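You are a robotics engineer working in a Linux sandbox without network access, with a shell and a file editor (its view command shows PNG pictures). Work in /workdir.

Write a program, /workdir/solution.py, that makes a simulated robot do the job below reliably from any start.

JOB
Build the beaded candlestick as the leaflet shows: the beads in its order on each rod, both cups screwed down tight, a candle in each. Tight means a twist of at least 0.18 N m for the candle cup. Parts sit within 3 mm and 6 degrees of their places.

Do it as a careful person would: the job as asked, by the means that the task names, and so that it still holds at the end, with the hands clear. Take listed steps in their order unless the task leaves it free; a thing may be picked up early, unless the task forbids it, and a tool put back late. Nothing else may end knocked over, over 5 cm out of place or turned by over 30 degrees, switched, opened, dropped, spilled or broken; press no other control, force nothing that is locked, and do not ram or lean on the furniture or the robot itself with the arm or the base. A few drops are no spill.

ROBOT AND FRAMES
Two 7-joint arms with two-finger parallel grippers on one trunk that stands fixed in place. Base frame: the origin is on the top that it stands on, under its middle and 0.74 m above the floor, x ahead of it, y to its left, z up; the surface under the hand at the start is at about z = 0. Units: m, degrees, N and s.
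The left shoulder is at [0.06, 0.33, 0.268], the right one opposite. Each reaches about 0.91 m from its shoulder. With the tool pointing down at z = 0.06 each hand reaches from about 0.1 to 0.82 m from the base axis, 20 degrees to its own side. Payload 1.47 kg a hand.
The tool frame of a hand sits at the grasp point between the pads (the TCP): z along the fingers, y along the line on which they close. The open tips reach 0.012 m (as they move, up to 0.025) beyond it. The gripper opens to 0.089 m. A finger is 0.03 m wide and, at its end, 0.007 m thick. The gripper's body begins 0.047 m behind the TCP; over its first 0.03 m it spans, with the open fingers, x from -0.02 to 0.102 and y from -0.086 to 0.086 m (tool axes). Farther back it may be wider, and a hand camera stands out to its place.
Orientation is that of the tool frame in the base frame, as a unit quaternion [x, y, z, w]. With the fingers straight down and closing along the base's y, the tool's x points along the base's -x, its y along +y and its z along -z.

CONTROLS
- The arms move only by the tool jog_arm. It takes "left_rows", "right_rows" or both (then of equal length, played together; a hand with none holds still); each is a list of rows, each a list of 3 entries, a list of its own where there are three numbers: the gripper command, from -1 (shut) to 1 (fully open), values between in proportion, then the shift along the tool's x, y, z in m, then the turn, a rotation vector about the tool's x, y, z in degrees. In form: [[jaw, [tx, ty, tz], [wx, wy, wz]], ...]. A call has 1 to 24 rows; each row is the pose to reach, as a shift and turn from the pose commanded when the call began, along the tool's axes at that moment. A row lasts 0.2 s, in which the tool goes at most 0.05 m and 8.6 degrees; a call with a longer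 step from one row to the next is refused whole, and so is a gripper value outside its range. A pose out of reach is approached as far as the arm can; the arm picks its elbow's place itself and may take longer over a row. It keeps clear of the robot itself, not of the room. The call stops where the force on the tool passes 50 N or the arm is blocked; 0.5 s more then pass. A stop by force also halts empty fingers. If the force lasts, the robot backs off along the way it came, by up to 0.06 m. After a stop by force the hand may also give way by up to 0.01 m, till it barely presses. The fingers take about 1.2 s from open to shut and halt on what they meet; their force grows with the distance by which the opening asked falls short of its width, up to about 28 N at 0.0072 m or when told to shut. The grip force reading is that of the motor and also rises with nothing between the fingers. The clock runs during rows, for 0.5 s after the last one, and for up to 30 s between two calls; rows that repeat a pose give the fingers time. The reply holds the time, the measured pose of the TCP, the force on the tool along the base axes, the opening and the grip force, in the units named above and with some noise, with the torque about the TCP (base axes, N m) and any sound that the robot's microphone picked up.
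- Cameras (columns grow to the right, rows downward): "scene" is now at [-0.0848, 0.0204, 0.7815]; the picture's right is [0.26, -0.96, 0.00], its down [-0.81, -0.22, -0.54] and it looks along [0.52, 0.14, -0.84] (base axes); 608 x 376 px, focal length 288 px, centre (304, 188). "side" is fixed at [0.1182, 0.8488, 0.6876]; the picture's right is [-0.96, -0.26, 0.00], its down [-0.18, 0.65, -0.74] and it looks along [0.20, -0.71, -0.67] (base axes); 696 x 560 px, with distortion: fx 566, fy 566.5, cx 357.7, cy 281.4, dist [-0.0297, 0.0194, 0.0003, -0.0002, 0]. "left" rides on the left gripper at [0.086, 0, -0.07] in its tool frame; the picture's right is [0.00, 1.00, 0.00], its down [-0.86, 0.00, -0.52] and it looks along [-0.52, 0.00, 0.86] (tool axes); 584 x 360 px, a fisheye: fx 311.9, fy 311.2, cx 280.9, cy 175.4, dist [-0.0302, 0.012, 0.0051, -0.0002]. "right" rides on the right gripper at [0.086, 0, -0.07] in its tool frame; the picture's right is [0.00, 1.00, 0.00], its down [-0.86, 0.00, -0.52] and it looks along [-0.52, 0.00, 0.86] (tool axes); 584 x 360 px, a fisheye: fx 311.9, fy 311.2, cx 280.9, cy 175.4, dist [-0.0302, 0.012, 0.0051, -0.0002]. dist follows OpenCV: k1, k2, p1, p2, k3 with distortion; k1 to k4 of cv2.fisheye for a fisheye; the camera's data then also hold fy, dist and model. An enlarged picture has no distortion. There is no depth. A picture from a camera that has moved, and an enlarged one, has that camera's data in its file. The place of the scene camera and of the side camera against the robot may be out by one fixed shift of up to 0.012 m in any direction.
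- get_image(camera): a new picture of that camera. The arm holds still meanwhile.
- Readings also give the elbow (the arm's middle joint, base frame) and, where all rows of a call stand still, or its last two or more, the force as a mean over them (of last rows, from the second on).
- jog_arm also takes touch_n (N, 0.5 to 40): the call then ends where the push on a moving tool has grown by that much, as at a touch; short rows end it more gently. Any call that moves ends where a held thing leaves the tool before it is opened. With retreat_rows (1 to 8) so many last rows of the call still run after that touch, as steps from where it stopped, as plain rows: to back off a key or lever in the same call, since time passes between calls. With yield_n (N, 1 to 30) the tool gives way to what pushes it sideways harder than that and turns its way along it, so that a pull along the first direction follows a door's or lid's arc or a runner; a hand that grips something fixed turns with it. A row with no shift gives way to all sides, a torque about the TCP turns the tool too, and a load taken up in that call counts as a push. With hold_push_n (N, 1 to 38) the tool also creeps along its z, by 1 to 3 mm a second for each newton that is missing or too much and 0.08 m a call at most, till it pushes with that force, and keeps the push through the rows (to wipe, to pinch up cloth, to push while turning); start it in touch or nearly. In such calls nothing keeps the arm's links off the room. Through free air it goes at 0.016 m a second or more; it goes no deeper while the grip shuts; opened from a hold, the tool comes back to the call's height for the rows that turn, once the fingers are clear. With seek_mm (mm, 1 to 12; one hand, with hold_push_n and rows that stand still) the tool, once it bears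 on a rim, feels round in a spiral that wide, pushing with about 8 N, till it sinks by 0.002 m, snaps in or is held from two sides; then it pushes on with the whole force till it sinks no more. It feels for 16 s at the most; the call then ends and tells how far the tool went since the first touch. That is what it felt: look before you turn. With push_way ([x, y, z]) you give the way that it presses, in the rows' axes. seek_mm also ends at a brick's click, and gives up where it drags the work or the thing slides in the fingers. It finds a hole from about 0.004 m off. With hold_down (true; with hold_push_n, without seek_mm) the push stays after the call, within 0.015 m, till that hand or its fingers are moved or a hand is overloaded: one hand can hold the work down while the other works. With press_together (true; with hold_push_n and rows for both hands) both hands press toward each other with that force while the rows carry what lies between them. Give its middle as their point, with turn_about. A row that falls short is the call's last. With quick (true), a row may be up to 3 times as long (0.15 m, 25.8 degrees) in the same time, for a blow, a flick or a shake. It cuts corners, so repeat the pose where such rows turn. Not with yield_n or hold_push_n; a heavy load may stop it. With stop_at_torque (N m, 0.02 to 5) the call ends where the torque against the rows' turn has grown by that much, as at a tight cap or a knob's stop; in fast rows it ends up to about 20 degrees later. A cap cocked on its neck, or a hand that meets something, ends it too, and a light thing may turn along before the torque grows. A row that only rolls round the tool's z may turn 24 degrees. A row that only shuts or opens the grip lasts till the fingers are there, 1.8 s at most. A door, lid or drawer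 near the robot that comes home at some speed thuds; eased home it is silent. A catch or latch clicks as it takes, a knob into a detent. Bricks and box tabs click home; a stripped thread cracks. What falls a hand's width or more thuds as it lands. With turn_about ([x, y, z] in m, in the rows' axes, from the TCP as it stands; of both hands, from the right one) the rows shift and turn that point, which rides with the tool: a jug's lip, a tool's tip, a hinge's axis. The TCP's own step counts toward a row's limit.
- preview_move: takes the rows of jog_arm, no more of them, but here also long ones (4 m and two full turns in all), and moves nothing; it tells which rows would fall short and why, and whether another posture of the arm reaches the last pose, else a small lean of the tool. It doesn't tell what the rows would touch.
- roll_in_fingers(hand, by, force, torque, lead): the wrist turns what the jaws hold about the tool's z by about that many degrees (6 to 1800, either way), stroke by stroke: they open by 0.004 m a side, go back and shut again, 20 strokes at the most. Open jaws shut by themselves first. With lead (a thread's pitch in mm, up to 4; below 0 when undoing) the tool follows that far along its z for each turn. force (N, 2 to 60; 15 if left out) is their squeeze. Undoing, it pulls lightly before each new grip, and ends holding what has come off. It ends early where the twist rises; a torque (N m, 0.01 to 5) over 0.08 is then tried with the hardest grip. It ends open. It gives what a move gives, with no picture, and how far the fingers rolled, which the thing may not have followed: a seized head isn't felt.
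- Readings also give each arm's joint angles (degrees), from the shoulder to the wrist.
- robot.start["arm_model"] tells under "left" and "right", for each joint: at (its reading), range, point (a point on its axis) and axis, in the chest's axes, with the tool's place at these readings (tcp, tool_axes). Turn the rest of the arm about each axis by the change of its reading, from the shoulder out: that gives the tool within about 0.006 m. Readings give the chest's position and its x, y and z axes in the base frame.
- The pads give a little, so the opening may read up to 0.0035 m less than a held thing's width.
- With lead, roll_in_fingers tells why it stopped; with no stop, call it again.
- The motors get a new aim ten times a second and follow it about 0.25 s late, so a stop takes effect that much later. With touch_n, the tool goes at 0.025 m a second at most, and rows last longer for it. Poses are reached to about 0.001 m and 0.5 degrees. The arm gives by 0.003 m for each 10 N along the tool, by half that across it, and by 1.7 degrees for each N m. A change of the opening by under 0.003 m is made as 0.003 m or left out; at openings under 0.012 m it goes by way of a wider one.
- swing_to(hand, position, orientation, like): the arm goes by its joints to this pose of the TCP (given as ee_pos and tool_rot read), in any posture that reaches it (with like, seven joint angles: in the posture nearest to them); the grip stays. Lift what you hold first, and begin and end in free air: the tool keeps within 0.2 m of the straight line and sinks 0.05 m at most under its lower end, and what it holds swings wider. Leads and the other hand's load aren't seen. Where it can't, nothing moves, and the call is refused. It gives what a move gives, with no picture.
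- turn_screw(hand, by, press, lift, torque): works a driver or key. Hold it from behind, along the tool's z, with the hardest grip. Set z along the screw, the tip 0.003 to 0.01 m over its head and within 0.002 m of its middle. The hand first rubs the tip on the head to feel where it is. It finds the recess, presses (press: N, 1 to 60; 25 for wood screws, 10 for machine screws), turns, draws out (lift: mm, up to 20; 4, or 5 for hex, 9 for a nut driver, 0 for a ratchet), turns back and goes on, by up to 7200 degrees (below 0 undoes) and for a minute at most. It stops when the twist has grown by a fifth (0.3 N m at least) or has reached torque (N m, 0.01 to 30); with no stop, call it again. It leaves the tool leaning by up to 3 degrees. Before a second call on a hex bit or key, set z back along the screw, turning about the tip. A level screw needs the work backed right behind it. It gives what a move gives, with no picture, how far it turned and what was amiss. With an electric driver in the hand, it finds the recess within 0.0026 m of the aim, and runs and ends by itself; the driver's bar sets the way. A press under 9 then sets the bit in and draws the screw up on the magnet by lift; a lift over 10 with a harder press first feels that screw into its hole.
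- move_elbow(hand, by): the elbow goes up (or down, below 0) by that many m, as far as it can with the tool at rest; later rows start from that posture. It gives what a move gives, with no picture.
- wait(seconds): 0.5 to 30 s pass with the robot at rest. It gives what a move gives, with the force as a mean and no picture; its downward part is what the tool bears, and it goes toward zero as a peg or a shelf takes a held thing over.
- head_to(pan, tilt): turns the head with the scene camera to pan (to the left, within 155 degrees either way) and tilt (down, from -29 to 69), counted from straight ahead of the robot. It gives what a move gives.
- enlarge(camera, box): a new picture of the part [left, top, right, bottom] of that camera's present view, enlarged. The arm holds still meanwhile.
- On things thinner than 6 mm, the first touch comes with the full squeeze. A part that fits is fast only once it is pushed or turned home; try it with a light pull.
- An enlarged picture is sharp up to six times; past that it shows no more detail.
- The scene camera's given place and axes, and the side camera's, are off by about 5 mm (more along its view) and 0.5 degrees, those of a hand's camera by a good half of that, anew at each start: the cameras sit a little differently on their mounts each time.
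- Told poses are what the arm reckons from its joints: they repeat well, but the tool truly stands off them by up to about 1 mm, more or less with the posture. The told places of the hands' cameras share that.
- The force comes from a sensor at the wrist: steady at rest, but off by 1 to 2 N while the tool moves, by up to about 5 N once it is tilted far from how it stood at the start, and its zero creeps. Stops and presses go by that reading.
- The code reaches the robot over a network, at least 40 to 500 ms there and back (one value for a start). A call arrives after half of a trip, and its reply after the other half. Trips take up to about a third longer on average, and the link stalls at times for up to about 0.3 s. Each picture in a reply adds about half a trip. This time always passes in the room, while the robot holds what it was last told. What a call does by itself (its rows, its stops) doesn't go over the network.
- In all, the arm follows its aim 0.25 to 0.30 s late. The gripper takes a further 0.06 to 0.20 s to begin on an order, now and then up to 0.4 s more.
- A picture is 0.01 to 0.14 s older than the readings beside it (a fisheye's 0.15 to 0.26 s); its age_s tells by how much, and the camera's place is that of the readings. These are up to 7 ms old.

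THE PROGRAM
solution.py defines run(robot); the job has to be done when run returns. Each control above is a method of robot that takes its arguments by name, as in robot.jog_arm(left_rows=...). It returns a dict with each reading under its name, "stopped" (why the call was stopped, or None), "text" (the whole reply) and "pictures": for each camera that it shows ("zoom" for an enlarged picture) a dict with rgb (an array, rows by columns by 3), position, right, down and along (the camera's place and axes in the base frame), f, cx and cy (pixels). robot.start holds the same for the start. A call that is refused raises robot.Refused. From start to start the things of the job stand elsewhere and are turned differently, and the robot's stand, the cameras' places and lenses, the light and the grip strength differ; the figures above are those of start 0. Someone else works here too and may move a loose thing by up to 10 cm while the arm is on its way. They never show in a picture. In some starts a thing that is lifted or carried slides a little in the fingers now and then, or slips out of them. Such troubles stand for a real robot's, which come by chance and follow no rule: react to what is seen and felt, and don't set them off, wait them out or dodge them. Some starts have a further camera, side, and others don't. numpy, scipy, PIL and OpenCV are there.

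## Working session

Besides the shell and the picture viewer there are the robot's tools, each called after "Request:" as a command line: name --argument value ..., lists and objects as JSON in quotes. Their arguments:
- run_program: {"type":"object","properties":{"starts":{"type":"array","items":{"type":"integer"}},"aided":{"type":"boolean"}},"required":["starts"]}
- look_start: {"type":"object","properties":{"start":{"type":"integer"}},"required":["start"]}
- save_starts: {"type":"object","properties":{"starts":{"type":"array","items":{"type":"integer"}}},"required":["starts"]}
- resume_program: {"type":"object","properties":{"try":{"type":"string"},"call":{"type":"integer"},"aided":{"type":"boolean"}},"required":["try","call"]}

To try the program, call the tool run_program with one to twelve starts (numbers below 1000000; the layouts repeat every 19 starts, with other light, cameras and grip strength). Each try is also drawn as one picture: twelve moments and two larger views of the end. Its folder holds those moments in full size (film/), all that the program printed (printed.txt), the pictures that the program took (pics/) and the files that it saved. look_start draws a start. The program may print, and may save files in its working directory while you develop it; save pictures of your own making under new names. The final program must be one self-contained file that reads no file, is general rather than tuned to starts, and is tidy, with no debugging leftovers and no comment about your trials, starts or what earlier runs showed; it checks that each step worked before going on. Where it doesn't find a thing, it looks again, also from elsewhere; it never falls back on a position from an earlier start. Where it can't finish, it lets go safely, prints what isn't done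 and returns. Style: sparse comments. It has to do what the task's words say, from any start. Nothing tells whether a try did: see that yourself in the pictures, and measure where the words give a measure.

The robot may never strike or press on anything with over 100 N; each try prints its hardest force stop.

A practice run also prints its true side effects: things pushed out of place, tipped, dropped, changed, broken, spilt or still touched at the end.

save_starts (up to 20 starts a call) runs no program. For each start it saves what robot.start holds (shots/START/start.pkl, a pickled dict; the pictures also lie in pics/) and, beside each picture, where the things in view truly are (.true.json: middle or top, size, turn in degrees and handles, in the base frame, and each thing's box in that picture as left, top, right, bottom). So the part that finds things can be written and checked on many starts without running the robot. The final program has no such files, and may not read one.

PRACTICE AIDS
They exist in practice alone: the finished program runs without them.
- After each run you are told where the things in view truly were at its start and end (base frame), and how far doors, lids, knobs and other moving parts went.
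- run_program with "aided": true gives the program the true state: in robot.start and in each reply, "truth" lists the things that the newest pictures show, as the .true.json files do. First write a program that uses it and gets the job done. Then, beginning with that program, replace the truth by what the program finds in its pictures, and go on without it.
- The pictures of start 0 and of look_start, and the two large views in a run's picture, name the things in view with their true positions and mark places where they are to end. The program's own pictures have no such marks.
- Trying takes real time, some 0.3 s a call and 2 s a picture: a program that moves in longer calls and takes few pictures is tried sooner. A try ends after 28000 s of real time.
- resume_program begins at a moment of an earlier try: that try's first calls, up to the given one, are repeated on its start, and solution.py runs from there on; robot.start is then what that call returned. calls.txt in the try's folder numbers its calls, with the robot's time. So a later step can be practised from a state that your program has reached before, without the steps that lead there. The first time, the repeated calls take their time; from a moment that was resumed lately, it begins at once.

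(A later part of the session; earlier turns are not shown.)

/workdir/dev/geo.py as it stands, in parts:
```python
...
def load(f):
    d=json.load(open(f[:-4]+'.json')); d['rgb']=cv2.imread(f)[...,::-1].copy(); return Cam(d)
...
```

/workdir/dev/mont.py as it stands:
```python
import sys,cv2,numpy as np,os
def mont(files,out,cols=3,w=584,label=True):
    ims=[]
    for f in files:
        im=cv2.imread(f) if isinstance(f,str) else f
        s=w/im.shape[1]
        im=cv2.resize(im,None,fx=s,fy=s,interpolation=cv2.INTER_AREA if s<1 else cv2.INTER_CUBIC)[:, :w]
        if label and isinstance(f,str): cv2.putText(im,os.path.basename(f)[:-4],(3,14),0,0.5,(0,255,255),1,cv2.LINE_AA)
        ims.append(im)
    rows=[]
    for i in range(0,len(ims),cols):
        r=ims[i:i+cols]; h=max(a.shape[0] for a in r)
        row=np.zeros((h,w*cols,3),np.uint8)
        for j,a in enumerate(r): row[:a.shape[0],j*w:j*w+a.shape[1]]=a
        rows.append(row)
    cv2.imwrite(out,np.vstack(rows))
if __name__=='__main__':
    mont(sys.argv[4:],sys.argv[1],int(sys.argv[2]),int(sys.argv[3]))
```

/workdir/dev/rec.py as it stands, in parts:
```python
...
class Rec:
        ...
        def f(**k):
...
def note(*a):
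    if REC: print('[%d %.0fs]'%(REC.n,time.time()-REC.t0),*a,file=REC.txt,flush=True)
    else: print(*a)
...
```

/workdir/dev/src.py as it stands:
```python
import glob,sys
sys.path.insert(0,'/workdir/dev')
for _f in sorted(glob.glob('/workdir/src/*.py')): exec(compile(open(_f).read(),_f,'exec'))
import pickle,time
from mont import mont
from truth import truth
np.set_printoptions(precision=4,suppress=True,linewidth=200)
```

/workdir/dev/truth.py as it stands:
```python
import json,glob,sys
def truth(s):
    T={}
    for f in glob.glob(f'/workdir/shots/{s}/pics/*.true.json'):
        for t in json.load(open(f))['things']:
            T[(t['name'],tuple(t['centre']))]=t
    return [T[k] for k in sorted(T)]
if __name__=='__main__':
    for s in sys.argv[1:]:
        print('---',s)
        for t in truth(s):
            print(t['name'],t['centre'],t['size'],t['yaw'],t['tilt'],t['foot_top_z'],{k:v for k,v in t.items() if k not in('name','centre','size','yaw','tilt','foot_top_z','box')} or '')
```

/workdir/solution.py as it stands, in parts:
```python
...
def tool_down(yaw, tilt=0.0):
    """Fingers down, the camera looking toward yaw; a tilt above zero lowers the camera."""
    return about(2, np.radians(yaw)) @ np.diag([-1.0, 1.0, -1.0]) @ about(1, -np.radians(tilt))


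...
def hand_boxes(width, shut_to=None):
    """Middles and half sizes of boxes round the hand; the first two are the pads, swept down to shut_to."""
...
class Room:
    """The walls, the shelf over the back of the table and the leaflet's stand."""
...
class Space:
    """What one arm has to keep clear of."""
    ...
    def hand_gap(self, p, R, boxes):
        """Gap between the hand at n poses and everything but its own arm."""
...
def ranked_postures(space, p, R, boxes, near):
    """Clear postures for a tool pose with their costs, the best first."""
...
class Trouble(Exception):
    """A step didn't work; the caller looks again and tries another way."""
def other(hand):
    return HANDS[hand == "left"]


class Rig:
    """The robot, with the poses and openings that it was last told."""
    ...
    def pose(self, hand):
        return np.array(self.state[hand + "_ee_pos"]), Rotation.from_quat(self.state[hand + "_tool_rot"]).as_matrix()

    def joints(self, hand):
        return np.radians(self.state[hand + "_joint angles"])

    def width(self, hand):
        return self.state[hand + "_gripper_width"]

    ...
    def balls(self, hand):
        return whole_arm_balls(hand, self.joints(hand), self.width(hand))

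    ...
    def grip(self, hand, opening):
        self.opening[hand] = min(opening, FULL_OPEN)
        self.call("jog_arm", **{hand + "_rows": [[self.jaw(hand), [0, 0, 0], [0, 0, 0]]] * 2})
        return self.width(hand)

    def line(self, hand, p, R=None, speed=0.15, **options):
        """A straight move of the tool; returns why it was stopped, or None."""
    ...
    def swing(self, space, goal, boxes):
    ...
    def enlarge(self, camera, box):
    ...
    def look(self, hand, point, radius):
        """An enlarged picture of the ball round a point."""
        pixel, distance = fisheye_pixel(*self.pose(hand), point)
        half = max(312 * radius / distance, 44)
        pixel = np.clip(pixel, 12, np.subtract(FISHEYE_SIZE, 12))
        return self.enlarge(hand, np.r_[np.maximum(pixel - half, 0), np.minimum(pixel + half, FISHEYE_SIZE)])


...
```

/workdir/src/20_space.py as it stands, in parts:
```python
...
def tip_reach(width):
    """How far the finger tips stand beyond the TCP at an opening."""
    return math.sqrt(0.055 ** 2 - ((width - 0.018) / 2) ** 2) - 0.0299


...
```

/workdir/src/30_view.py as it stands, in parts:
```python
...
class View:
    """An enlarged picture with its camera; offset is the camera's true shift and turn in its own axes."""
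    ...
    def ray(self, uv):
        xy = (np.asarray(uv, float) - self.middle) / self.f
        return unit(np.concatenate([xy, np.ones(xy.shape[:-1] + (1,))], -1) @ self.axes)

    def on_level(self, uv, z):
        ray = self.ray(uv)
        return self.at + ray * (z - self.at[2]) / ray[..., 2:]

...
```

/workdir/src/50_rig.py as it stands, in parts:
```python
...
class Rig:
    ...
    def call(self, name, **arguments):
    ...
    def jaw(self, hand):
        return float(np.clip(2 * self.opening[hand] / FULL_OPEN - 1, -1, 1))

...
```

View /workdir/start0/pics/000_side.png

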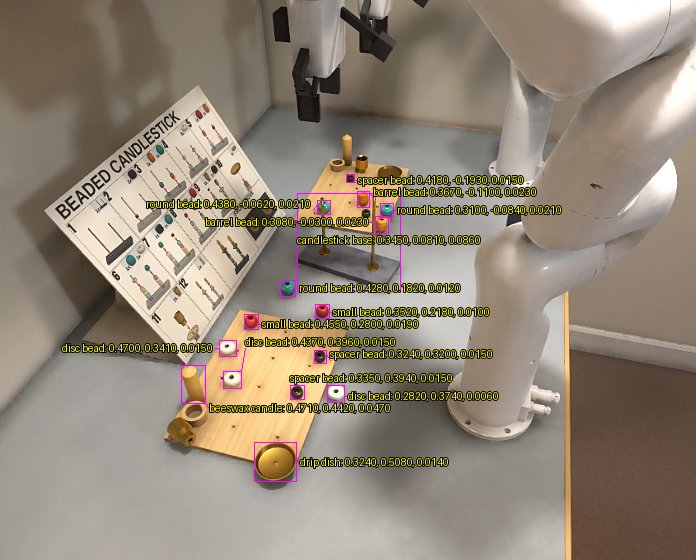

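```bash
cd /workdir; cp dev/e.py dev/e_survey.py; cat > dev/common.py <<'EOF'

class Ex:
    def __init__(s,robot,room=None,things=None,slabs=()):
        global REC
        REC=Rec(robot); s.rig=Rig(REC); s.room=room or Room(-0.517,0.741,(0.518,-0.04,0.378)); s.slabs=list(slabs)
        s.things=np.zeros((0,4)) if things is None else np.array(things)
    def space(s,h): return Space(h,s.room,s.slabs,s.things,s.rig.balls(other(h)))
    def goto(s,h,poses):
        rig=s.rig; sp=s.space(h); B=hand_boxes(rig.width(h)); c=[]
        for p,R,pen in poses:
            p=np.array(p,float)
            if sp.hand_gap(p[None],R[None],B)[0]<0.004: continue
            Q,cost=ranked_postures(sp,p,R,B,rig.joints(h))
            if len(Q): c.append((cost[0]+pen,Q[0]))
        c.sort(key=lambda a:a[0])
        for cost,q in c[:4]:
            try: rig.swing(sp,q,B); return True
            except Trouble as e: note(e)
        note('FAILED goto',h,len(c)); raise Trouble('goto')
    def park(s,h):
        g=1 if h=='left' else -1
        s.goto(h,[(np.array([x,g*y,z]),tool_down(yaw,t),3*(0.45-z)+3*(0.42-y)) for x in(0.2,0.26) for y in (0.3,0.35,0.42) for z in(0.3,0.42) for yaw in(0,60*g,-60*g) for t in(0,25)])
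    def say(s,h,tag=''):
        r=s.rig.state; note(tag,'t',r['t'],h,r[h+'_ee_pos'],'F',r[h+'_contact_force'],'T',r[h+'_wrist_torque'],'w',r[h+'_gripper_width'],r[h+'_finger_force'],r['stopped'])
    def extra(s):
        note('   |'.join(l for l in s.rig.state['text'].split('\n') if not l.startswith(('left_','right_','chest','head pan','t:'))))
    def inhand(s,h,z=0.018,rad=0.03):
        p,R=s.rig.pose(h); return s.rig.look(h,p+R@[0,0,z],rad)
EOF
cat > dev/build.sh <<'EOF'
#!/bin/bash
cd /workdir; cat src/*.py dev/rec.py dev/common.py ${1:-dev/e.py} > solution.py; python3 -c "import ast;ast.parse(open('solution.py').read())"
EOF
cat > dev/e.py <<'EOF'
def run(robot):
    T,S=np.array([0.296,0.0905,0.172]),np.array([0.394,0.0715,0.136])
    x=Ex(robot,things=[(*r[:2],z,0.008) for r in(T,S) for z in np.arange(0.02,r[2],0.008)]+[(0.471,0.442,0.06,0.03)]); rig=x.rig
    x.park('right')
    rig.grip('left',0.035)
    for yaw in (-60,-150,30):
        R=tool_down(yaw)
        x.goto('left',[((S+T)/2*[1,1,0]+[0,0,0.25]+R@[0.02,0,0],R,0)])
        for r in(T,S): rig.look('left',r,0.02); rig.look('left',r*[1,1,0]+[0,0,0.015],0.03)
    x.goto('left',[([0.335,0.394,0.10],tool_down(-60),0)])
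    rig.look('left',np.array([0.335,0.394,0.015]),0.04)
    note(rig.line('left',np.array([0.335,0.394,0.05])))
    note(rig.line('left',np.array([0.335,0.394,0.0355]),touch_n=3)); x.say('left')
    x.inhand('left')
    rig.grip('left',0.0); x.say('left'); x.inhand('left')
    rig.line('left',np.array([0.335,0.394,0.10])); x.say('left'); x.inhand('left')
    x.goto('left',[(S+[0,0,0.0265+0.025],tool_down(-60),0)]); x.say('left'); x.inhand('left',0.035,0.035)
    note(rig.line('left',S+[0,0,0.0265+0.004])); x.inhand('left',0.03,0.03); x.say('left')
    note(rig.line('left',S+[0,0,0.0265-0.025],touch_n=3)); x.inhand('left',0.02,0.03); x.say('left')
    if not rig.state['stopped']:
        rig.grip('left',0.03); x.extra(); x.inhand('left',0.06,0.06)
    rig.line('left',S+[0,0,0.08]); rig.look('left',S*[1,1,0.2],0.03)
    x.park('left')
    rig.grip('right',0.035)
    for yaw in (0,90):
        R=tool_down(yaw)
        x.goto('right',[(np.array([0.39,-0.25,0.16])+R@[0.03,0,0],R,0)])
        rig.enlarge('right',[150,0,410,230])
    x.park('right')
EOF
dev/build.sh
```

```text
(no output)
```

Request:
run_program --starts '[0]'

```text
start 0: the program ran to its end; ended at 64 s after 48 calls; force stops 0; side effects: none; picture: runs/009_start0/film.png
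truly, at the start (base frame, m): candlestick base middle [0.345, 0.081, 0.086], turned -11.0 degrees; spacer bead middle [0.335, 0.394, 0.015], turned -90.0 degrees; round bead middle [0.31, -0.084, 0.021], turned 176.0 degrees; disc bead middle [0.282, 0.374, 0.006], turned -123.0 degrees; barrel bead middle [0.308, -0.03, 0.023], turned -108.0 degrees; disc bead middle [0.47, 0.341, 0.015], turned 117.0 degrees; round bead middle [0.438, -0.062, 0.021], turned 83.0 degrees; small bead middle [0.455, 0.28, 0.019], turned -90.0 degrees; spacer bead middle [0.418, -0.193, 0.015], turned -84.0 degrees; drip dish middle [0.324, 0.508, 0.014], turned -54.0 degrees; beeswax candle middle [0.471, 0.442, 0.047], turned -79.0 degrees; spacer bead middle [0.324, 0.32, 0.015], turned 2.0 degrees; barrel bead middle [0.367, -0.11, 0.023], turned 93.0 degrees; disc bead middle [0.437, 0.396, 0.015], turned 20.0 degrees; small bead middle [0.352, 0.218, 0.01], turned 21.0 degrees; round bead middle [0.428, 0.182, 0.012], turned 80.0 degrees
truly, at the end (base frame, m): candlestick base middle [0.345, 0.081, 0.086], turned -11.0 degrees; spacer bead middle [0.395, 0.072, 0.023], turned -100.0 degrees; round bead middle [0.31, -0.084, 0.021], turned 176.0 degrees; disc bead middle [0.282, 0.374, 0.006], turned -123.0 degrees; barrel bead middle [0.308, -0.03, 0.023], turned -108.0 degrees; disc bead middle [0.47, 0.341, 0.015], turned 117.0 degrees; round bead middle [0.438, -0.062, 0.021], turned 83.0 degrees; small bead middle [0.455, 0.28, 0.019], turned -90.0 degrees; spacer bead middle [0.418, -0.193, 0.015], turned -84.0 degrees; drip dish middle [0.324, 0.508, 0.014], turned -54.0 degrees; beeswax candle middle [0.471, 0.442, 0.047], turned -79.0 degrees; spacer bead middle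 [0.324, 0.32, 0.015], turned 2.0 degrees; barrel bead middle [0.367, -0.11, 0.023], turned 93.0 degrees; disc bead middle [0.437, 0.396, 0.015], turned 20.0 degrees; small bead middle [0.352, 0.218, 0.01], turned 21.0 degrees; round bead middle [0.428, 0.182, 0.012], turned 80.0 degrees
```

```bash
cd /workdir; cat runs/009_start0/log.txt; cd runs/009_start0/pics; python3 /workdir/dev/mont.py /workdir/view/m1.png 6 300 *_zoom.png; ls
```

```text
[21 15s] None
[22 16s] None
[22 16s]  t 29.8 left [0.3349, 0.3937, 0.0357] F [-0.2, 0.3, 0.0] T [-0.04, -0.03, -0.01] w 0.0348 0.1 None
[24 17s]  t 31.6 left [0.3349, 0.3937, 0.0357] F [-0.3, 0.2, 0.0] T [-0.02, -0.04, -0.01] w 0.0185 28.0 None
[26 18s]  t 33.1 left [0.3347, 0.3937, 0.0998] F [-0.3, 0.4, -0.4] T [-0.06, -0.04, -0.01] w 0.0185 28.2 None
[29 20s]  t 37.0 left [0.3944, 0.0725, 0.188] F [-0.7, 0.3, -0.3] T [-0.04, -0.11, -0.02] w 0.0185 27.7 None
[31 22s] None
[32 22s]  t 38.9 left [0.3944, 0.0718, 0.1664] F [-0.2, 0.1, 0.0] T [0.0, -0.03, -0.01] w 0.0185 28.2 None
[33 23s] None
[34 24s]  t 41.0 left [0.3942, 0.0714, 0.1378] F [-0.1, 0.4, -0.4] T [-0.05, -0.02, -0.01] w 0.0185 27.7 None
[35 24s] TEXT heard: thud
[35 24s] left joints allow a turn about the tool's z of: [330.0, -20.0]   |heard: thud
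000_left.json
000_left.png
000_right.json
000_right.png
000_scene.json
000_scene.png
000_side.json
000_side.png
007_zoom.json
007_zoom.png
008_zoom.json
008_zoom.png
009_zoom.json
009_zoom.png
010_zoom.json
010_zoom.png
012_zoom.json
012_zoom.png
013_zoom.json
013_zoom.png
014_zoom.json
014_zoom.png
015_zoom.json
015_zoom.png
018_zoom.json
018_zoom.png
019_zoom.json
019_zoom.png
020_zoom.json
020_zoom.png
021_zoom.json
021_zoom.png
024_zoom.json
024_zoom.png
027_zoom.json
027_zoom.png
029_zoom.json
029_zoom.png
032_zoom.json
032_zoom.png
035_zoom.json
035_zoom.png
038_zoom.json
038_zoom.png
040_zoom.json
040_zoom.png
042_zoom.json
042_zoom.png
045_zoom.json
045_zoom.png
052_zoom.json
052_zoom.png
055_zoom.json
055_zoom.png
```

View /workdir/view/m1.png

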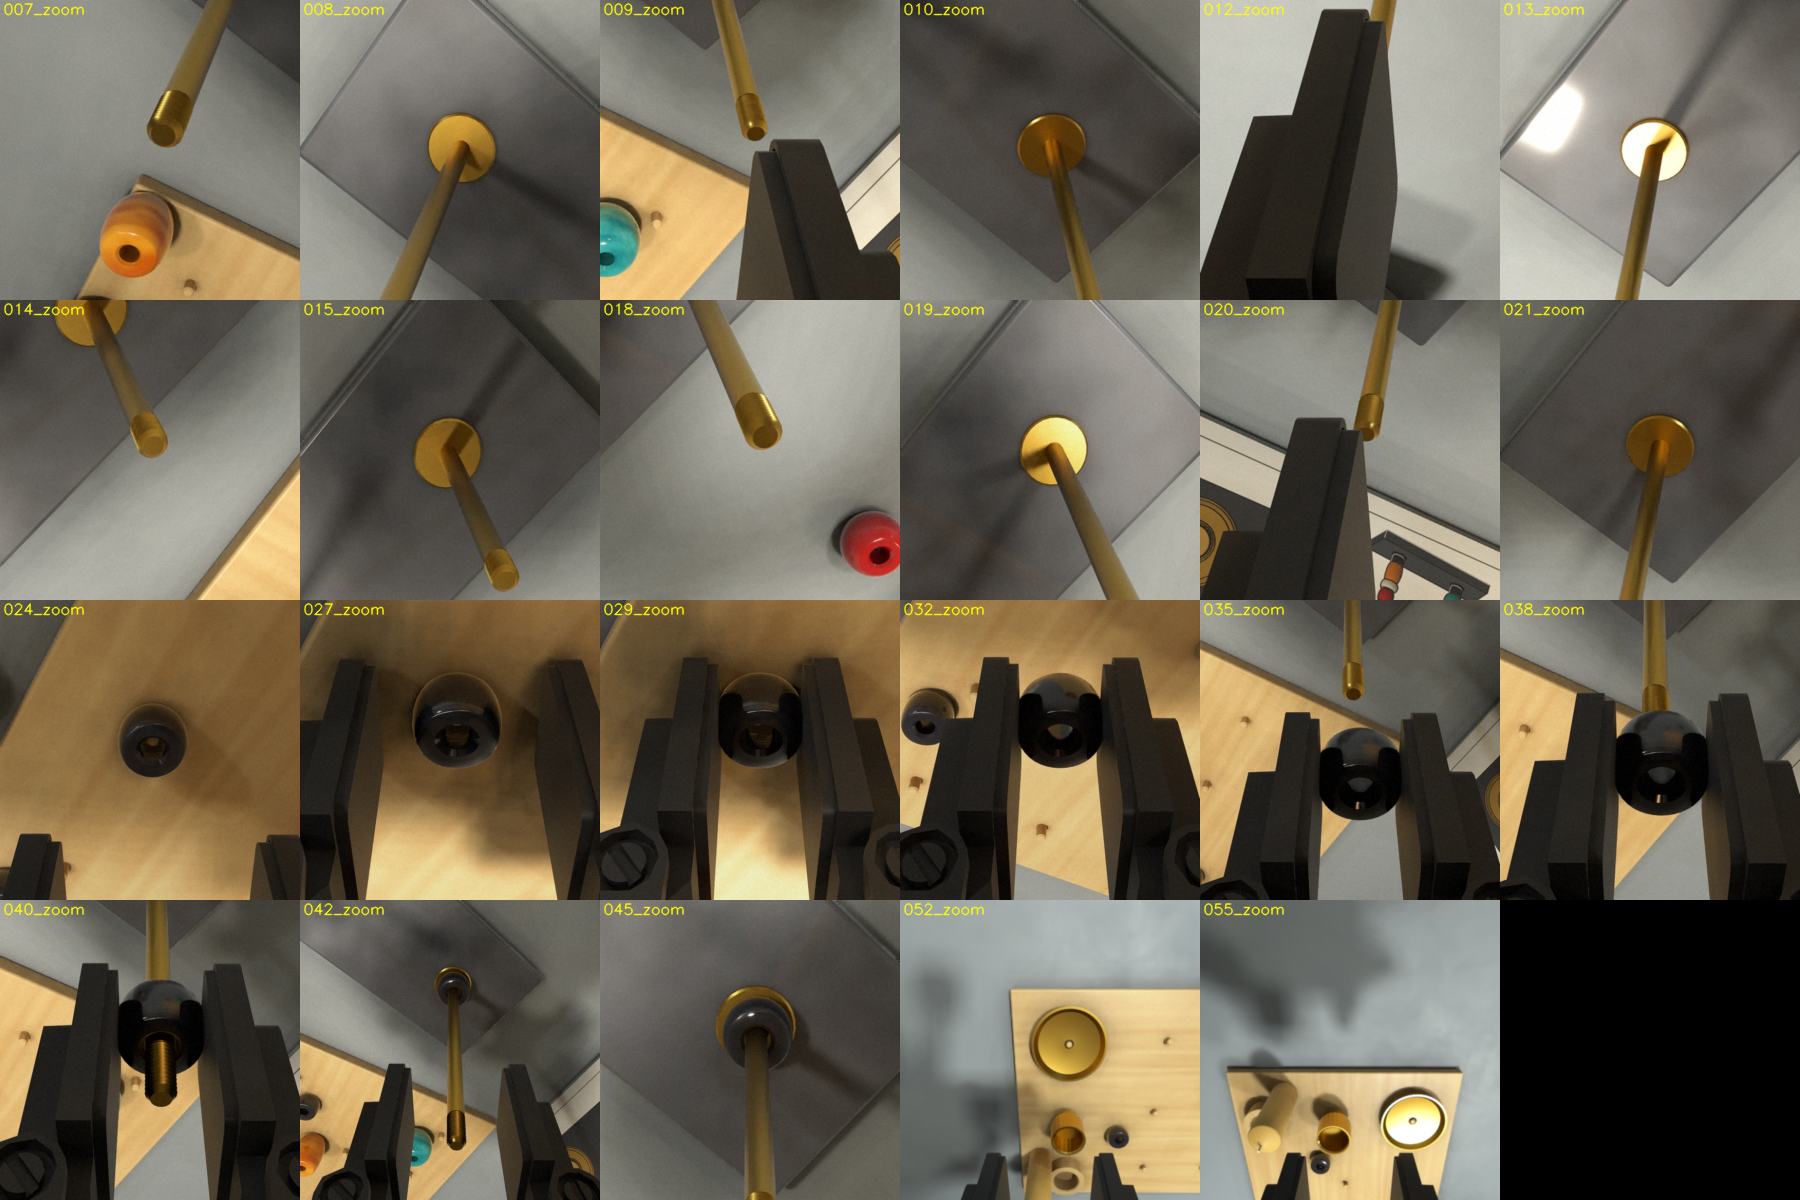

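```bash
cd /workdir
python3 dev/mont.py view/m1.png 2 900 runs/009_start0/pics/052_zoom.png runs/009_start0/pics/055_zoom.png; python3 -c "
import cv2;print(cv2.imread('runs/009_start0/pics/052_zoom.png').shape)"
```

```text
(584, 584, 3)
```

View /workdir/view/m1.png

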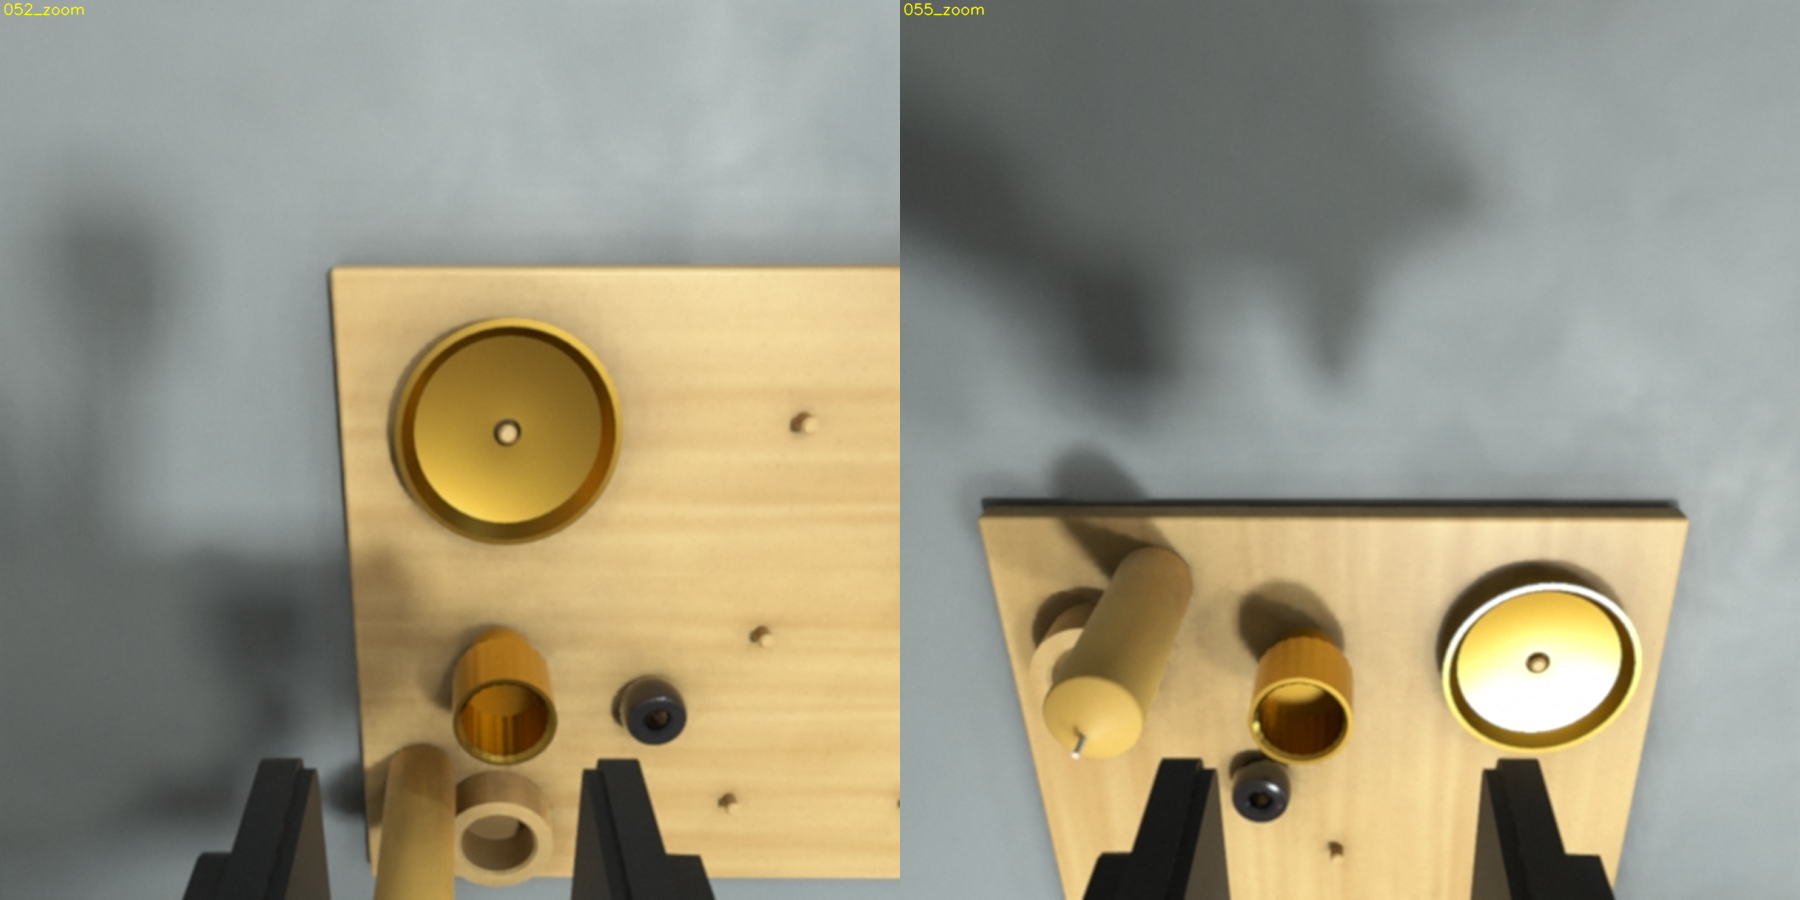

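```bash
cd /workdir; cat > dev/t.py <<'EOF'
from src import *
import json
def V(f):
    d=json.load(open(f[:-4]+'.json')); d['rgb']=cv2.imread(f)[...,::-1].copy(); return View(d)
a,b=V('runs/009_start0/pics/052_zoom.png'),V('runs/009_start0/pics/055_zoom.png')
def tri(ps):
    A=0;B=0
    for v,uv in ps:
        r=v.ray(np.array(uv)*584/900); M=np.eye(3)-np.outer(r,r); A=A+M; B=B+M@v.at
    return np.linalg.solve(A,B)
for n,p,q in(('cup',(505,722),(401,720)),('spacer',(657,717),(361,800)),('dish',(507,433),(638,662)),('dishrim',(508,431),(641,666))):
    print(n,tri([(a,p),(b,q)]))
print(b.on_level(np.array([193,716])*584/900,0.074),b.on_level(np.array([252,585])*584/900,0.009),a.on_level(np.array([422,775])*584/900,0.009))
EOF
python3 dev/t.py
```

```text
cup [ 0.4032 -0.2355  0.041 ]
spacer [ 0.4179 -0.1893  0.0171]
dish [ 0.3362 -0.2357  0.0111]
dishrim [ 0.3354 -0.2354  0.0126]
[ 0.4454 -0.2589  0.074 ] [ 0.4455 -0.2588  0.009 ] [ 0.4453 -0.2586  0.009 ]
```

```bash
cd /workdir; cat > dev/e.py <<'EOF'
def run(robot):
    T,S=np.array([0.2965,0.0908,0.172]),np.array([0.3947,0.0718,0.136])
    x=Ex(robot,things=[(*r[:2],z,0.008) for r in(T,S) for z in np.arange(0.02,r[2],0.008)]+[(0.471,0.442,0.06,0.03)]); rig=x.rig
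    x.park('right')
    top=[0.017]
    def carry(h,c,dia,H,yaw,lift=0.0015,final=False,slide=0.05):
        c=np.array(c); foot=c[2]-H/2; R=tool_down(yaw)
        rig.grip(h,dia+0.011); z=foot+lift+max(tip_reach(dia),tip_reach(dia+0.011))
        x.goto(h,[([c[0],c[1],0.13],R,0)])
        rig.line(h,np.array([c[0],c[1],z+0.012])); note(rig.line(h,np.array([c[0],c[1],z]),touch_n=3))
        z=rig.pose(h)[0][2]; rig.grip(h,0); x.say(h,'gripped')
        rig.line(h,np.array([c[0],c[1],0.15])); under=z-foot
        x.goto(h,[(S+[0,0,under+0.03],R,0)]); x.inhand(h,0.03,0.04)
        rig.line(h,S+[0,0,under+0.004])
        depth=min(slide,S[2]-top[0]-0.002)
        if final: return under
        note('ins',rig.line(h,S+[0,0,under-depth],touch_n=4)); x.say(h); x.inhand(h,0.02,0.04)
        if rig.state['stopped']:
            rig.call('jog_arm',**{h+'_rows':[[rig.jaw(h),[0,0,0],[0,0,0]]]*3},hold_push_n=8,seek_mm=4); x.say(h); x.extra(); rig.aim[h]=rig.pose(h)
        rig.grip(h,dia+0.011); top[0]+=H
        rig.line(h,S+[0,0,0.08]); x.inhand(h,0.08,0.04)
    carry('left',[0.335,0.394,0.015],0.019,0.012,-60); 
    x.park('left')
    carry('right',[0.367,-0.11,0.023],0.024,0.028,60); x.park('right')
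    carry('left',[0.282,0.374,0.006],0.026,0.012,-90)
    carry('left',[0.352,0.218,0.0095],0.023,0.019,-60)
    carry('left',[0.428,0.182,0.012],0.028,0.024,-20); x.park('left')
    carry('right',[0.418,-0.193,0.015],0.019,0.012,90)
    carry('right',[0.336,-0.239,0.014],0.055,0.010,0)
    u=carry('right',[0.403,-0.239,0.027],0.028,0.036,0,lift=0.016,final=True); note('under',u)
    note('cup',rig.line('right',S+[0,0,u-0.012],touch_n=3)); x.say('right'); x.inhand('right',0.025,0.04)
    rig.grip('left',0.089)
    R=tool_down(-90,-50); x.goto('left',[(S+[0,0.13,0.03],R,0)]); rig.look('left',S,0.04); rig.look('left',S*[1,1,0.55],0.08)
EOF
dev/build.sh
```

```text
(no output)
```

Request:
run_program --starts '[0]'

```text
start 0: the program crashed; ended at 240 s after 125 calls; force stops 0; side effects: candles cup short is still touched; picture: runs/010_start0/film.png
truly, at the start (base frame, m): candlestick base middle [0.345, 0.081, 0.086], turned -11.0 degrees; spacer bead middle [0.335, 0.394, 0.015], turned -90.0 degrees; round bead middle [0.31, -0.084, 0.021], turned 176.0 degrees; disc bead middle [0.282, 0.374, 0.006], turned -123.0 degrees; barrel bead middle [0.308, -0.03, 0.023], turned -108.0 degrees; disc bead middle [0.47, 0.341, 0.015], turned 117.0 degrees; round bead middle [0.438, -0.062, 0.021], turned 83.0 degrees; small bead middle [0.455, 0.28, 0.019], turned -90.0 degrees; spacer bead middle [0.418, -0.193, 0.015], turned -84.0 degrees; drip dish middle [0.324, 0.508, 0.014], turned -54.0 degrees; beeswax candle middle [0.471, 0.442, 0.047], turned -79.0 degrees; spacer bead middle [0.324, 0.32, 0.015], turned 2.0 degrees; barrel bead middle [0.367, -0.11, 0.023], turned 93.0 degrees; disc bead middle [0.437, 0.396, 0.015], turned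 20.0 degrees; small bead middle [0.352, 0.218, 0.01], turned 21.0 degrees; round bead middle [0.428, 0.182, 0.012], turned 80.0 degrees
truly, at the end (base frame, m): candlestick base middle [0.347, 0.081, 0.086], turned -11.0 degrees; spacer bead middle [0.396, 0.071, 0.023], turned -98.0 degrees; round bead middle [0.31, -0.084, 0.021], turned 176.0 degrees; disc bead middle [0.287, 0.374, 0.006], turned -126.0 degrees; barrel bead middle [0.308, -0.03, 0.023], turned -108.0 degrees; disc bead middle [0.47, 0.341, 0.015], turned 117.0 degrees; round bead middle [0.438, -0.062, 0.021], turned 83.0 degrees; small bead middle [0.455, 0.28, 0.019], turned -90.0 degrees; spacer bead middle [0.396, 0.072, 0.106], turned -82.0 degrees; drip dish middle [0.324, 0.508, 0.014], turned -54.0 degrees; beeswax candle middle [0.471, 0.442, 0.047], turned -79.0 degrees; spacer bead middle [0.324, 0.32, 0.015], turned 2.0 degrees; barrel bead middle [0.395, 0.071, 0.043], turned 100.0 degrees; disc bead middle [0.437, 0.396, 0.015], turned 20.0 degrees; small bead middle [0.395, 0.071, 0.066], turned 19.0 degrees; round bead middle [0.395, 0.071, 0.088], turned 80.0 degrees
Traceback (most recent call last):
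  File "solution.py", line 793, in run
    R=tool_down(-90,-50); x.goto('left',[(S+[0,0.13,0.03],R,0)]); rig.look('left',S,0.04); rig.look('left',S*[1,1,0.55],0.08)
                          ~~~~~~^^^^^^^^^^^^^^^^^^^^^^^^^^^^^^^^
  File "solution.py", line 751, in goto
    note('FAILED goto',h,len(c)); raise Trouble('goto')
                                  ^^^^^^^^^^^^^^^^^^^^^
<run_path>.Trouble: goto
```

```bash
cd /workdir; cat runs/010_start0/log.txt; cd runs/010_start0/pics; python3 /workdir/dev/mont.py /workdir/view/m1.png 6 300 *_zoom.png; tail -8 ../calls.txt
```

```text
[6 5s] None
[7 6s] gripped t 16.3 left [0.3348, 0.3934, 0.0354] F [0.2, 0.4, -0.2] T [-0.04, 0.02, 0.0] w 0.0185 27.9 None
[12 10s] ins None
[12 10s]  t 24.2 left [0.3944, 0.0717, 0.112] F [-0.2, 0.3, -0.2] T [-0.02, -0.03, 0.01] w 0.0185 27.9 None
[23 18s] stopped jog_arm stopped in row 2 (right hand): the force on the tool changed by as much as was asked; the commanded pose now l
[23 18s] stopped in row 2 (right hand): the force on the tool changed by as much as was asked; the commanded pose now lies on the row's line, as far along as the tool got
[24 18s] gripped t 46.9 right [0.3667, -0.11, 0.0387] F [0.0, 0.0, 0.0] T [-0.01, 0.0, 0.01] w 0.0229 27.9 None
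[29 22s] stopped jog_arm stopped in row 1 (right hand): the force on the tool changed by as much as was asked; the commanded pose now l
[29 22s] ins stopped in row 1 (right hand): the force on the tool changed by as much as was asked; the commanded pose now lies on the row's line, as far along as the tool got
[29 22s]  t 53.2 right [0.3947, 0.0712, 0.1637] F [-0.1, -0.1, -0.3] T [0.01, 0.0, 0.0] w 0.0229 28.3 stopped in row 1 (right hand): the force on the tool changed by as much as was asked; the commanded pose now lies on the row's line, as far along as the tool got
[31 36s]  t 75.3 right [0.3948, 0.0719, 0.0894] F [0.0, -3.9, 10.4] T [0.18, -0.06, -0.1] w 0.0229 28.6 None
[31 36s] right joints allow a turn about the tool's z of: [40.0, -340.0]   |the right tool went since the first touch: [-0.0003, 0.0, 0.0]
[40 43s] stopped jog_arm stopped in row 2 (left hand): the force on the tool changed by as much as was asked; the commanded pose now li
[40 43s] stopped in row 2 (left hand): the force on the tool changed by as much as was asked; the commanded pose now lies on the row's line, as far along as the tool got
[41 44s] gripped t 92.2 left [0.2838, 0.3743, 0.0346] F [-1.1, 0.3, 4.7] T [-0.1, -0.03, 0.0] w 0.0208 28.0 None
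[42 44s] stopped jog_arm stopped in row 2 (left hand): the held thing left the tool; the commanded pose is now the measured one
[42 44s] TEXT stopped in row 2 (left hand): the held thing left the tool; the commanded pose is now the measured one
[46 47s] stopped jog_arm stopped in row 1 (left hand): the force on the tool changed by as much as was asked; the commanded pose now li
[46 47s] ins stopped in row 1 (left hand): the force on the tool changed by as much as was asked; the commanded pose now lies on the row's line, as far along as the tool got
[46 47s]  t 97.6 left [0.3952, 0.0717, 0.1597] F [-0.4, 0.7, 0.6] T [-0.08, 0.01, 0.0] w 0.0 21.7 stopped in row 1 (left hand): the force on the tool changed by as much as was asked; the commanded pose now lies on the row's line, as far along as the tool got
[48 55s]  t 114.9 left [0.3935, 0.068, 0.1597] F [-3.6, 2.7, 9.5] T [0.07, -0.01, 0.03] w 0.0 21.0 None
[48 55s] left joints allow a turn about the tool's z of: [300.0, -50.0]   |the left tool went since the first touch: [-0.0019, -0.0036, -0.0001]
[55 59s] None
[56 59s] gripped t 125.7 left [0.3523, 0.2175, 0.0272] F [-0.5, -0.2, 0.0] T [0.04, -0.07, -0.01] w 0.0224 27.5 None
[61 62s] stopped jog_arm stopped in row 1 (left hand): the force on the tool changed by as much as was asked; the commanded pose now li
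[61 62s] ins stopped in row 1 (left hand): the force on the tool changed by as much as was asked; the commanded pose now lies on the row's line, as far along as the tool got
[61 62s]  t 132.8 left [0.3946, 0.0717, 0.1629] F [-0.6, 0.2, 0.5] T [-0.01, -0.04, 0.0] w 0.0224 28.1 stopped in row 1 (left hand): the force on the tool changed by as much as was asked; the commanded pose now lies on the row's line, as far along as the tool got
[63 68s] stopped jog_arm stopped in row 3 (left hand): it sank and bears again, or is held from two sides; the commanded pose is now th
[63 68s]  t 143.0 left [0.399, 0.073, 0.089] F [-1.0, 0.7, 0.6] T [-0.04, -0.07, 0.0] w 0.0224 28.0 stopped in row 3 (left hand): it sank and bears again, or is held from two sides; the commanded pose is now the measured one
[63 68s] left joints allow a turn about the tool's z of: [360.0, -10.0]   |the left tool went since the first touch: [0.0036, 0.002, -0.0737]   |stopped in row 3 (left hand): it sank and bears again, or is held from two sides; the commanded pose is now the measured one
[70 72s] None
[71 72s] gripped t 154.5 left [0.4279, 0.1819, 0.0269] F [-0.1, 0.4, -0.3] T [-0.05, -0.01, 0.0] w 0.0273 28.3 None
[77 76s] stopped jog_arm stopped in row 1 (left hand): the force on the tool changed by as much as was asked; the commanded pose now li
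[77 76s] ins stopped in row 1 (left hand): the force on the tool changed by as much as was asked; the commanded pose now lies on the row's line, as far along as the tool got
[77 76s]  t 161.5 left [0.3947, 0.0718, 0.1626] F [-0.4, 0.3, 0.4] T [-0.02, -0.04, -0.01] w 0.0273 28.1 stopped in row 1 (left hand): the force on the tool changed by as much as was asked; the commanded pose now lies on the row's line, as far along as the tool got
[79 82s] stopped jog_arm stopped in row 3 (left hand): it sank and bears again, or is held from two sides; the commanded pose is now th
[79 82s]  t 170.3 left [0.3988, 0.0735, 0.1024] F [0.1, 0.9, 0.9] T [-0.16, 0.03, 0.0] w 0.0273 27.9 stopped in row 3 (left hand): it sank and bears again, or is held from two sides; the commanded pose is now the measured one
[79 82s] left joints allow a turn about the tool's z of: [360.0, -20.0]   |the left tool went since the first touch: [0.0039, 0.0019, -0.0601]   |stopped in row 3 (left hand): it sank and bears again, or is held from two sides; the commanded pose is now the measured one
[88 87s] None
[89 88s] gripped t 186.4 right [0.4179, -0.1926, 0.0359] F [0.1, -0.1, 0.1] T [0.01, 0.01, 0.0] w 0.0185 27.4 None
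[94 91s] stopped jog_arm stopped in row 1 (right hand): the force on the tool changed by as much as was asked; the commanded pose now l
[94 91s] ins stopped in row 1 (right hand): the force on the tool changed by as much as was asked; the commanded pose now lies on the row's line, as far along as the tool got
[94 91s]  t 193.4 right [0.3947, 0.072, 0.1627] F [-0.3, 0.1, 0.4] T [0.02, -0.05, 0.0] w 0.0185 27.6 stopped in row 1 (right hand): the force on the tool changed by as much as was asked; the commanded pose now lies on the row's line, as far along as the tool got
[96 96s] stopped jog_arm stopped in row 3 (right hand): it sank and bears again, or is held from two sides; the commanded pose is now t
[96 96s]  t 199.0 right [0.3966, 0.0725, 0.1265] F [0.0, -0.5, 0.9] T [0.05, -0.02, 0.0] w 0.0185 27.6 stopped in row 3 (right hand): it sank and bears again, or is held from two sides; the commanded pose is now the measured one
[96 96s] right joints allow a turn about the tool's z of: [30.0, -350.0]   |the right tool went since the first touch: [0.0014, -0.0003, -0.036]   |stopped in row 3 (right hand): it sank and bears again, or is held from two sides; the commanded pose is now the measured one
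[103 101s] None
[104 101s] gripped t 214.5 right [0.3361, -0.2388, 0.0326] F [-0.4, 0.0, 0.1] T [0.01, -0.04, 0.0] w 0.0549 27.9 None
[109 105s] ins None
[109 105s]  t 222.0 right [0.3954, 0.0721, 0.1497] F [-0.1, 0.0, -0.6] T [0.02, -0.01, 0.0] w 0.0549 27.1 None
[117 109s] None
[118 109s] gripped t 232.5 right [0.4029, -0.2391, 0.0503] F [-0.1, 0.5, 0.3] T [0.04, 0.01, 0.0] w 0.0273 28.0 None
[122 112s] under 0.0411
[123 113s] stopped jog_arm stopped in row 1 (right hand): the force on the tool changed by as much as was asked; the commanded pose now l
[123 113s] cup stopped in row 1 (right hand): the force on the tool changed by as much as was asked; the commanded pose now lies on the row's line, as far along as the tool got
[123 113s]  t 238.2 right [0.395, 0.0715, 0.175] F [1.9, 0.2, -2.1] T [0.05, -0.01, -0.02] w 0.0273 27.5 stopped in row 1 (right hand): the force on the tool changed by as much as was asked; the commanded pose now lies on the row's line, as far along as the tool got
[125 116s] FAILED goto left 0
118 232.5 s jog_arm
119 234.1 s jog_arm
120 235.8 s swing_to
121 235.9 s enlarge
122 237.0 s jog_arm
123 238.2 s jog_arm
124 238.2 s enlarge
125 240.1 s jog_arm
```

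View /workdir/view/m1.png

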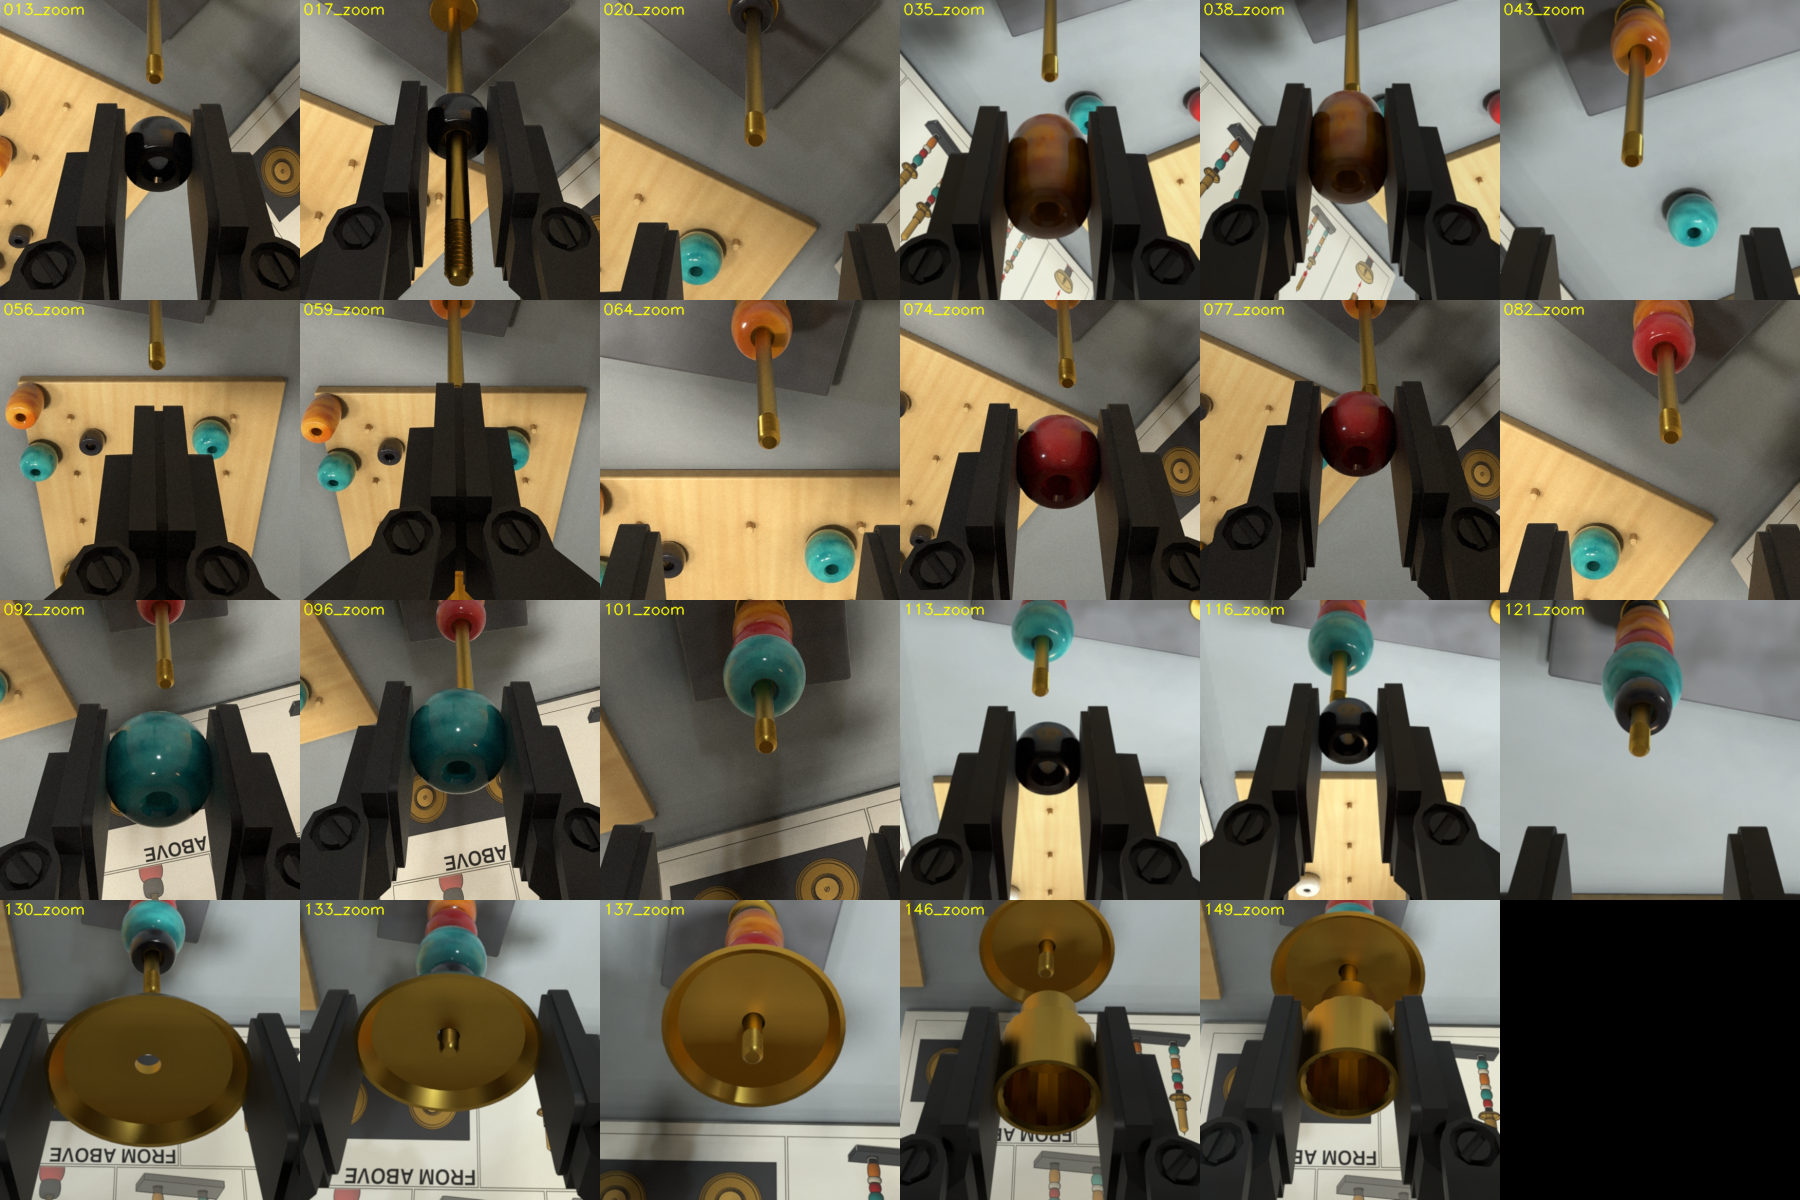

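```bash
cd /workdir; cp dev/e.py dev/e_stack.py; cat > dev/e.py <<'EOF'
def run(robot):
    T,S=np.array([0.2985,0.0908,0.172]),np.array([0.396,0.0715,0.136])
    x=Ex(robot,things=[(*r[:2],z,0.008) for r in(T,S) for z in np.arange(0.02,r[2],0.008)]+[(0.471,0.442,0.06,0.03)]); rig=x.rig
    rig.opening['right']=0
    try:
        x.goto('left',[(S+[0,d,0.03+e],tool_down(-90,t),0) for d in(0.13,0.16) for e in (0,0.03) for t in (-30,-10,10)])
    except Trouble: pass
    def see():
        rig.look('left',S,0.05); x.inhand('right',0.025,0.04)
    see()
    rig.call('wait',seconds=0.5); x.say('right')
    for i in range(5):
        rig.call('roll_in_fingers',hand='right',by=720,lead=1.0,torque=0.25,force=15); x.say('right'); x.extra(); see()
EOF
dev/build.sh
```

```text
(no output)
```

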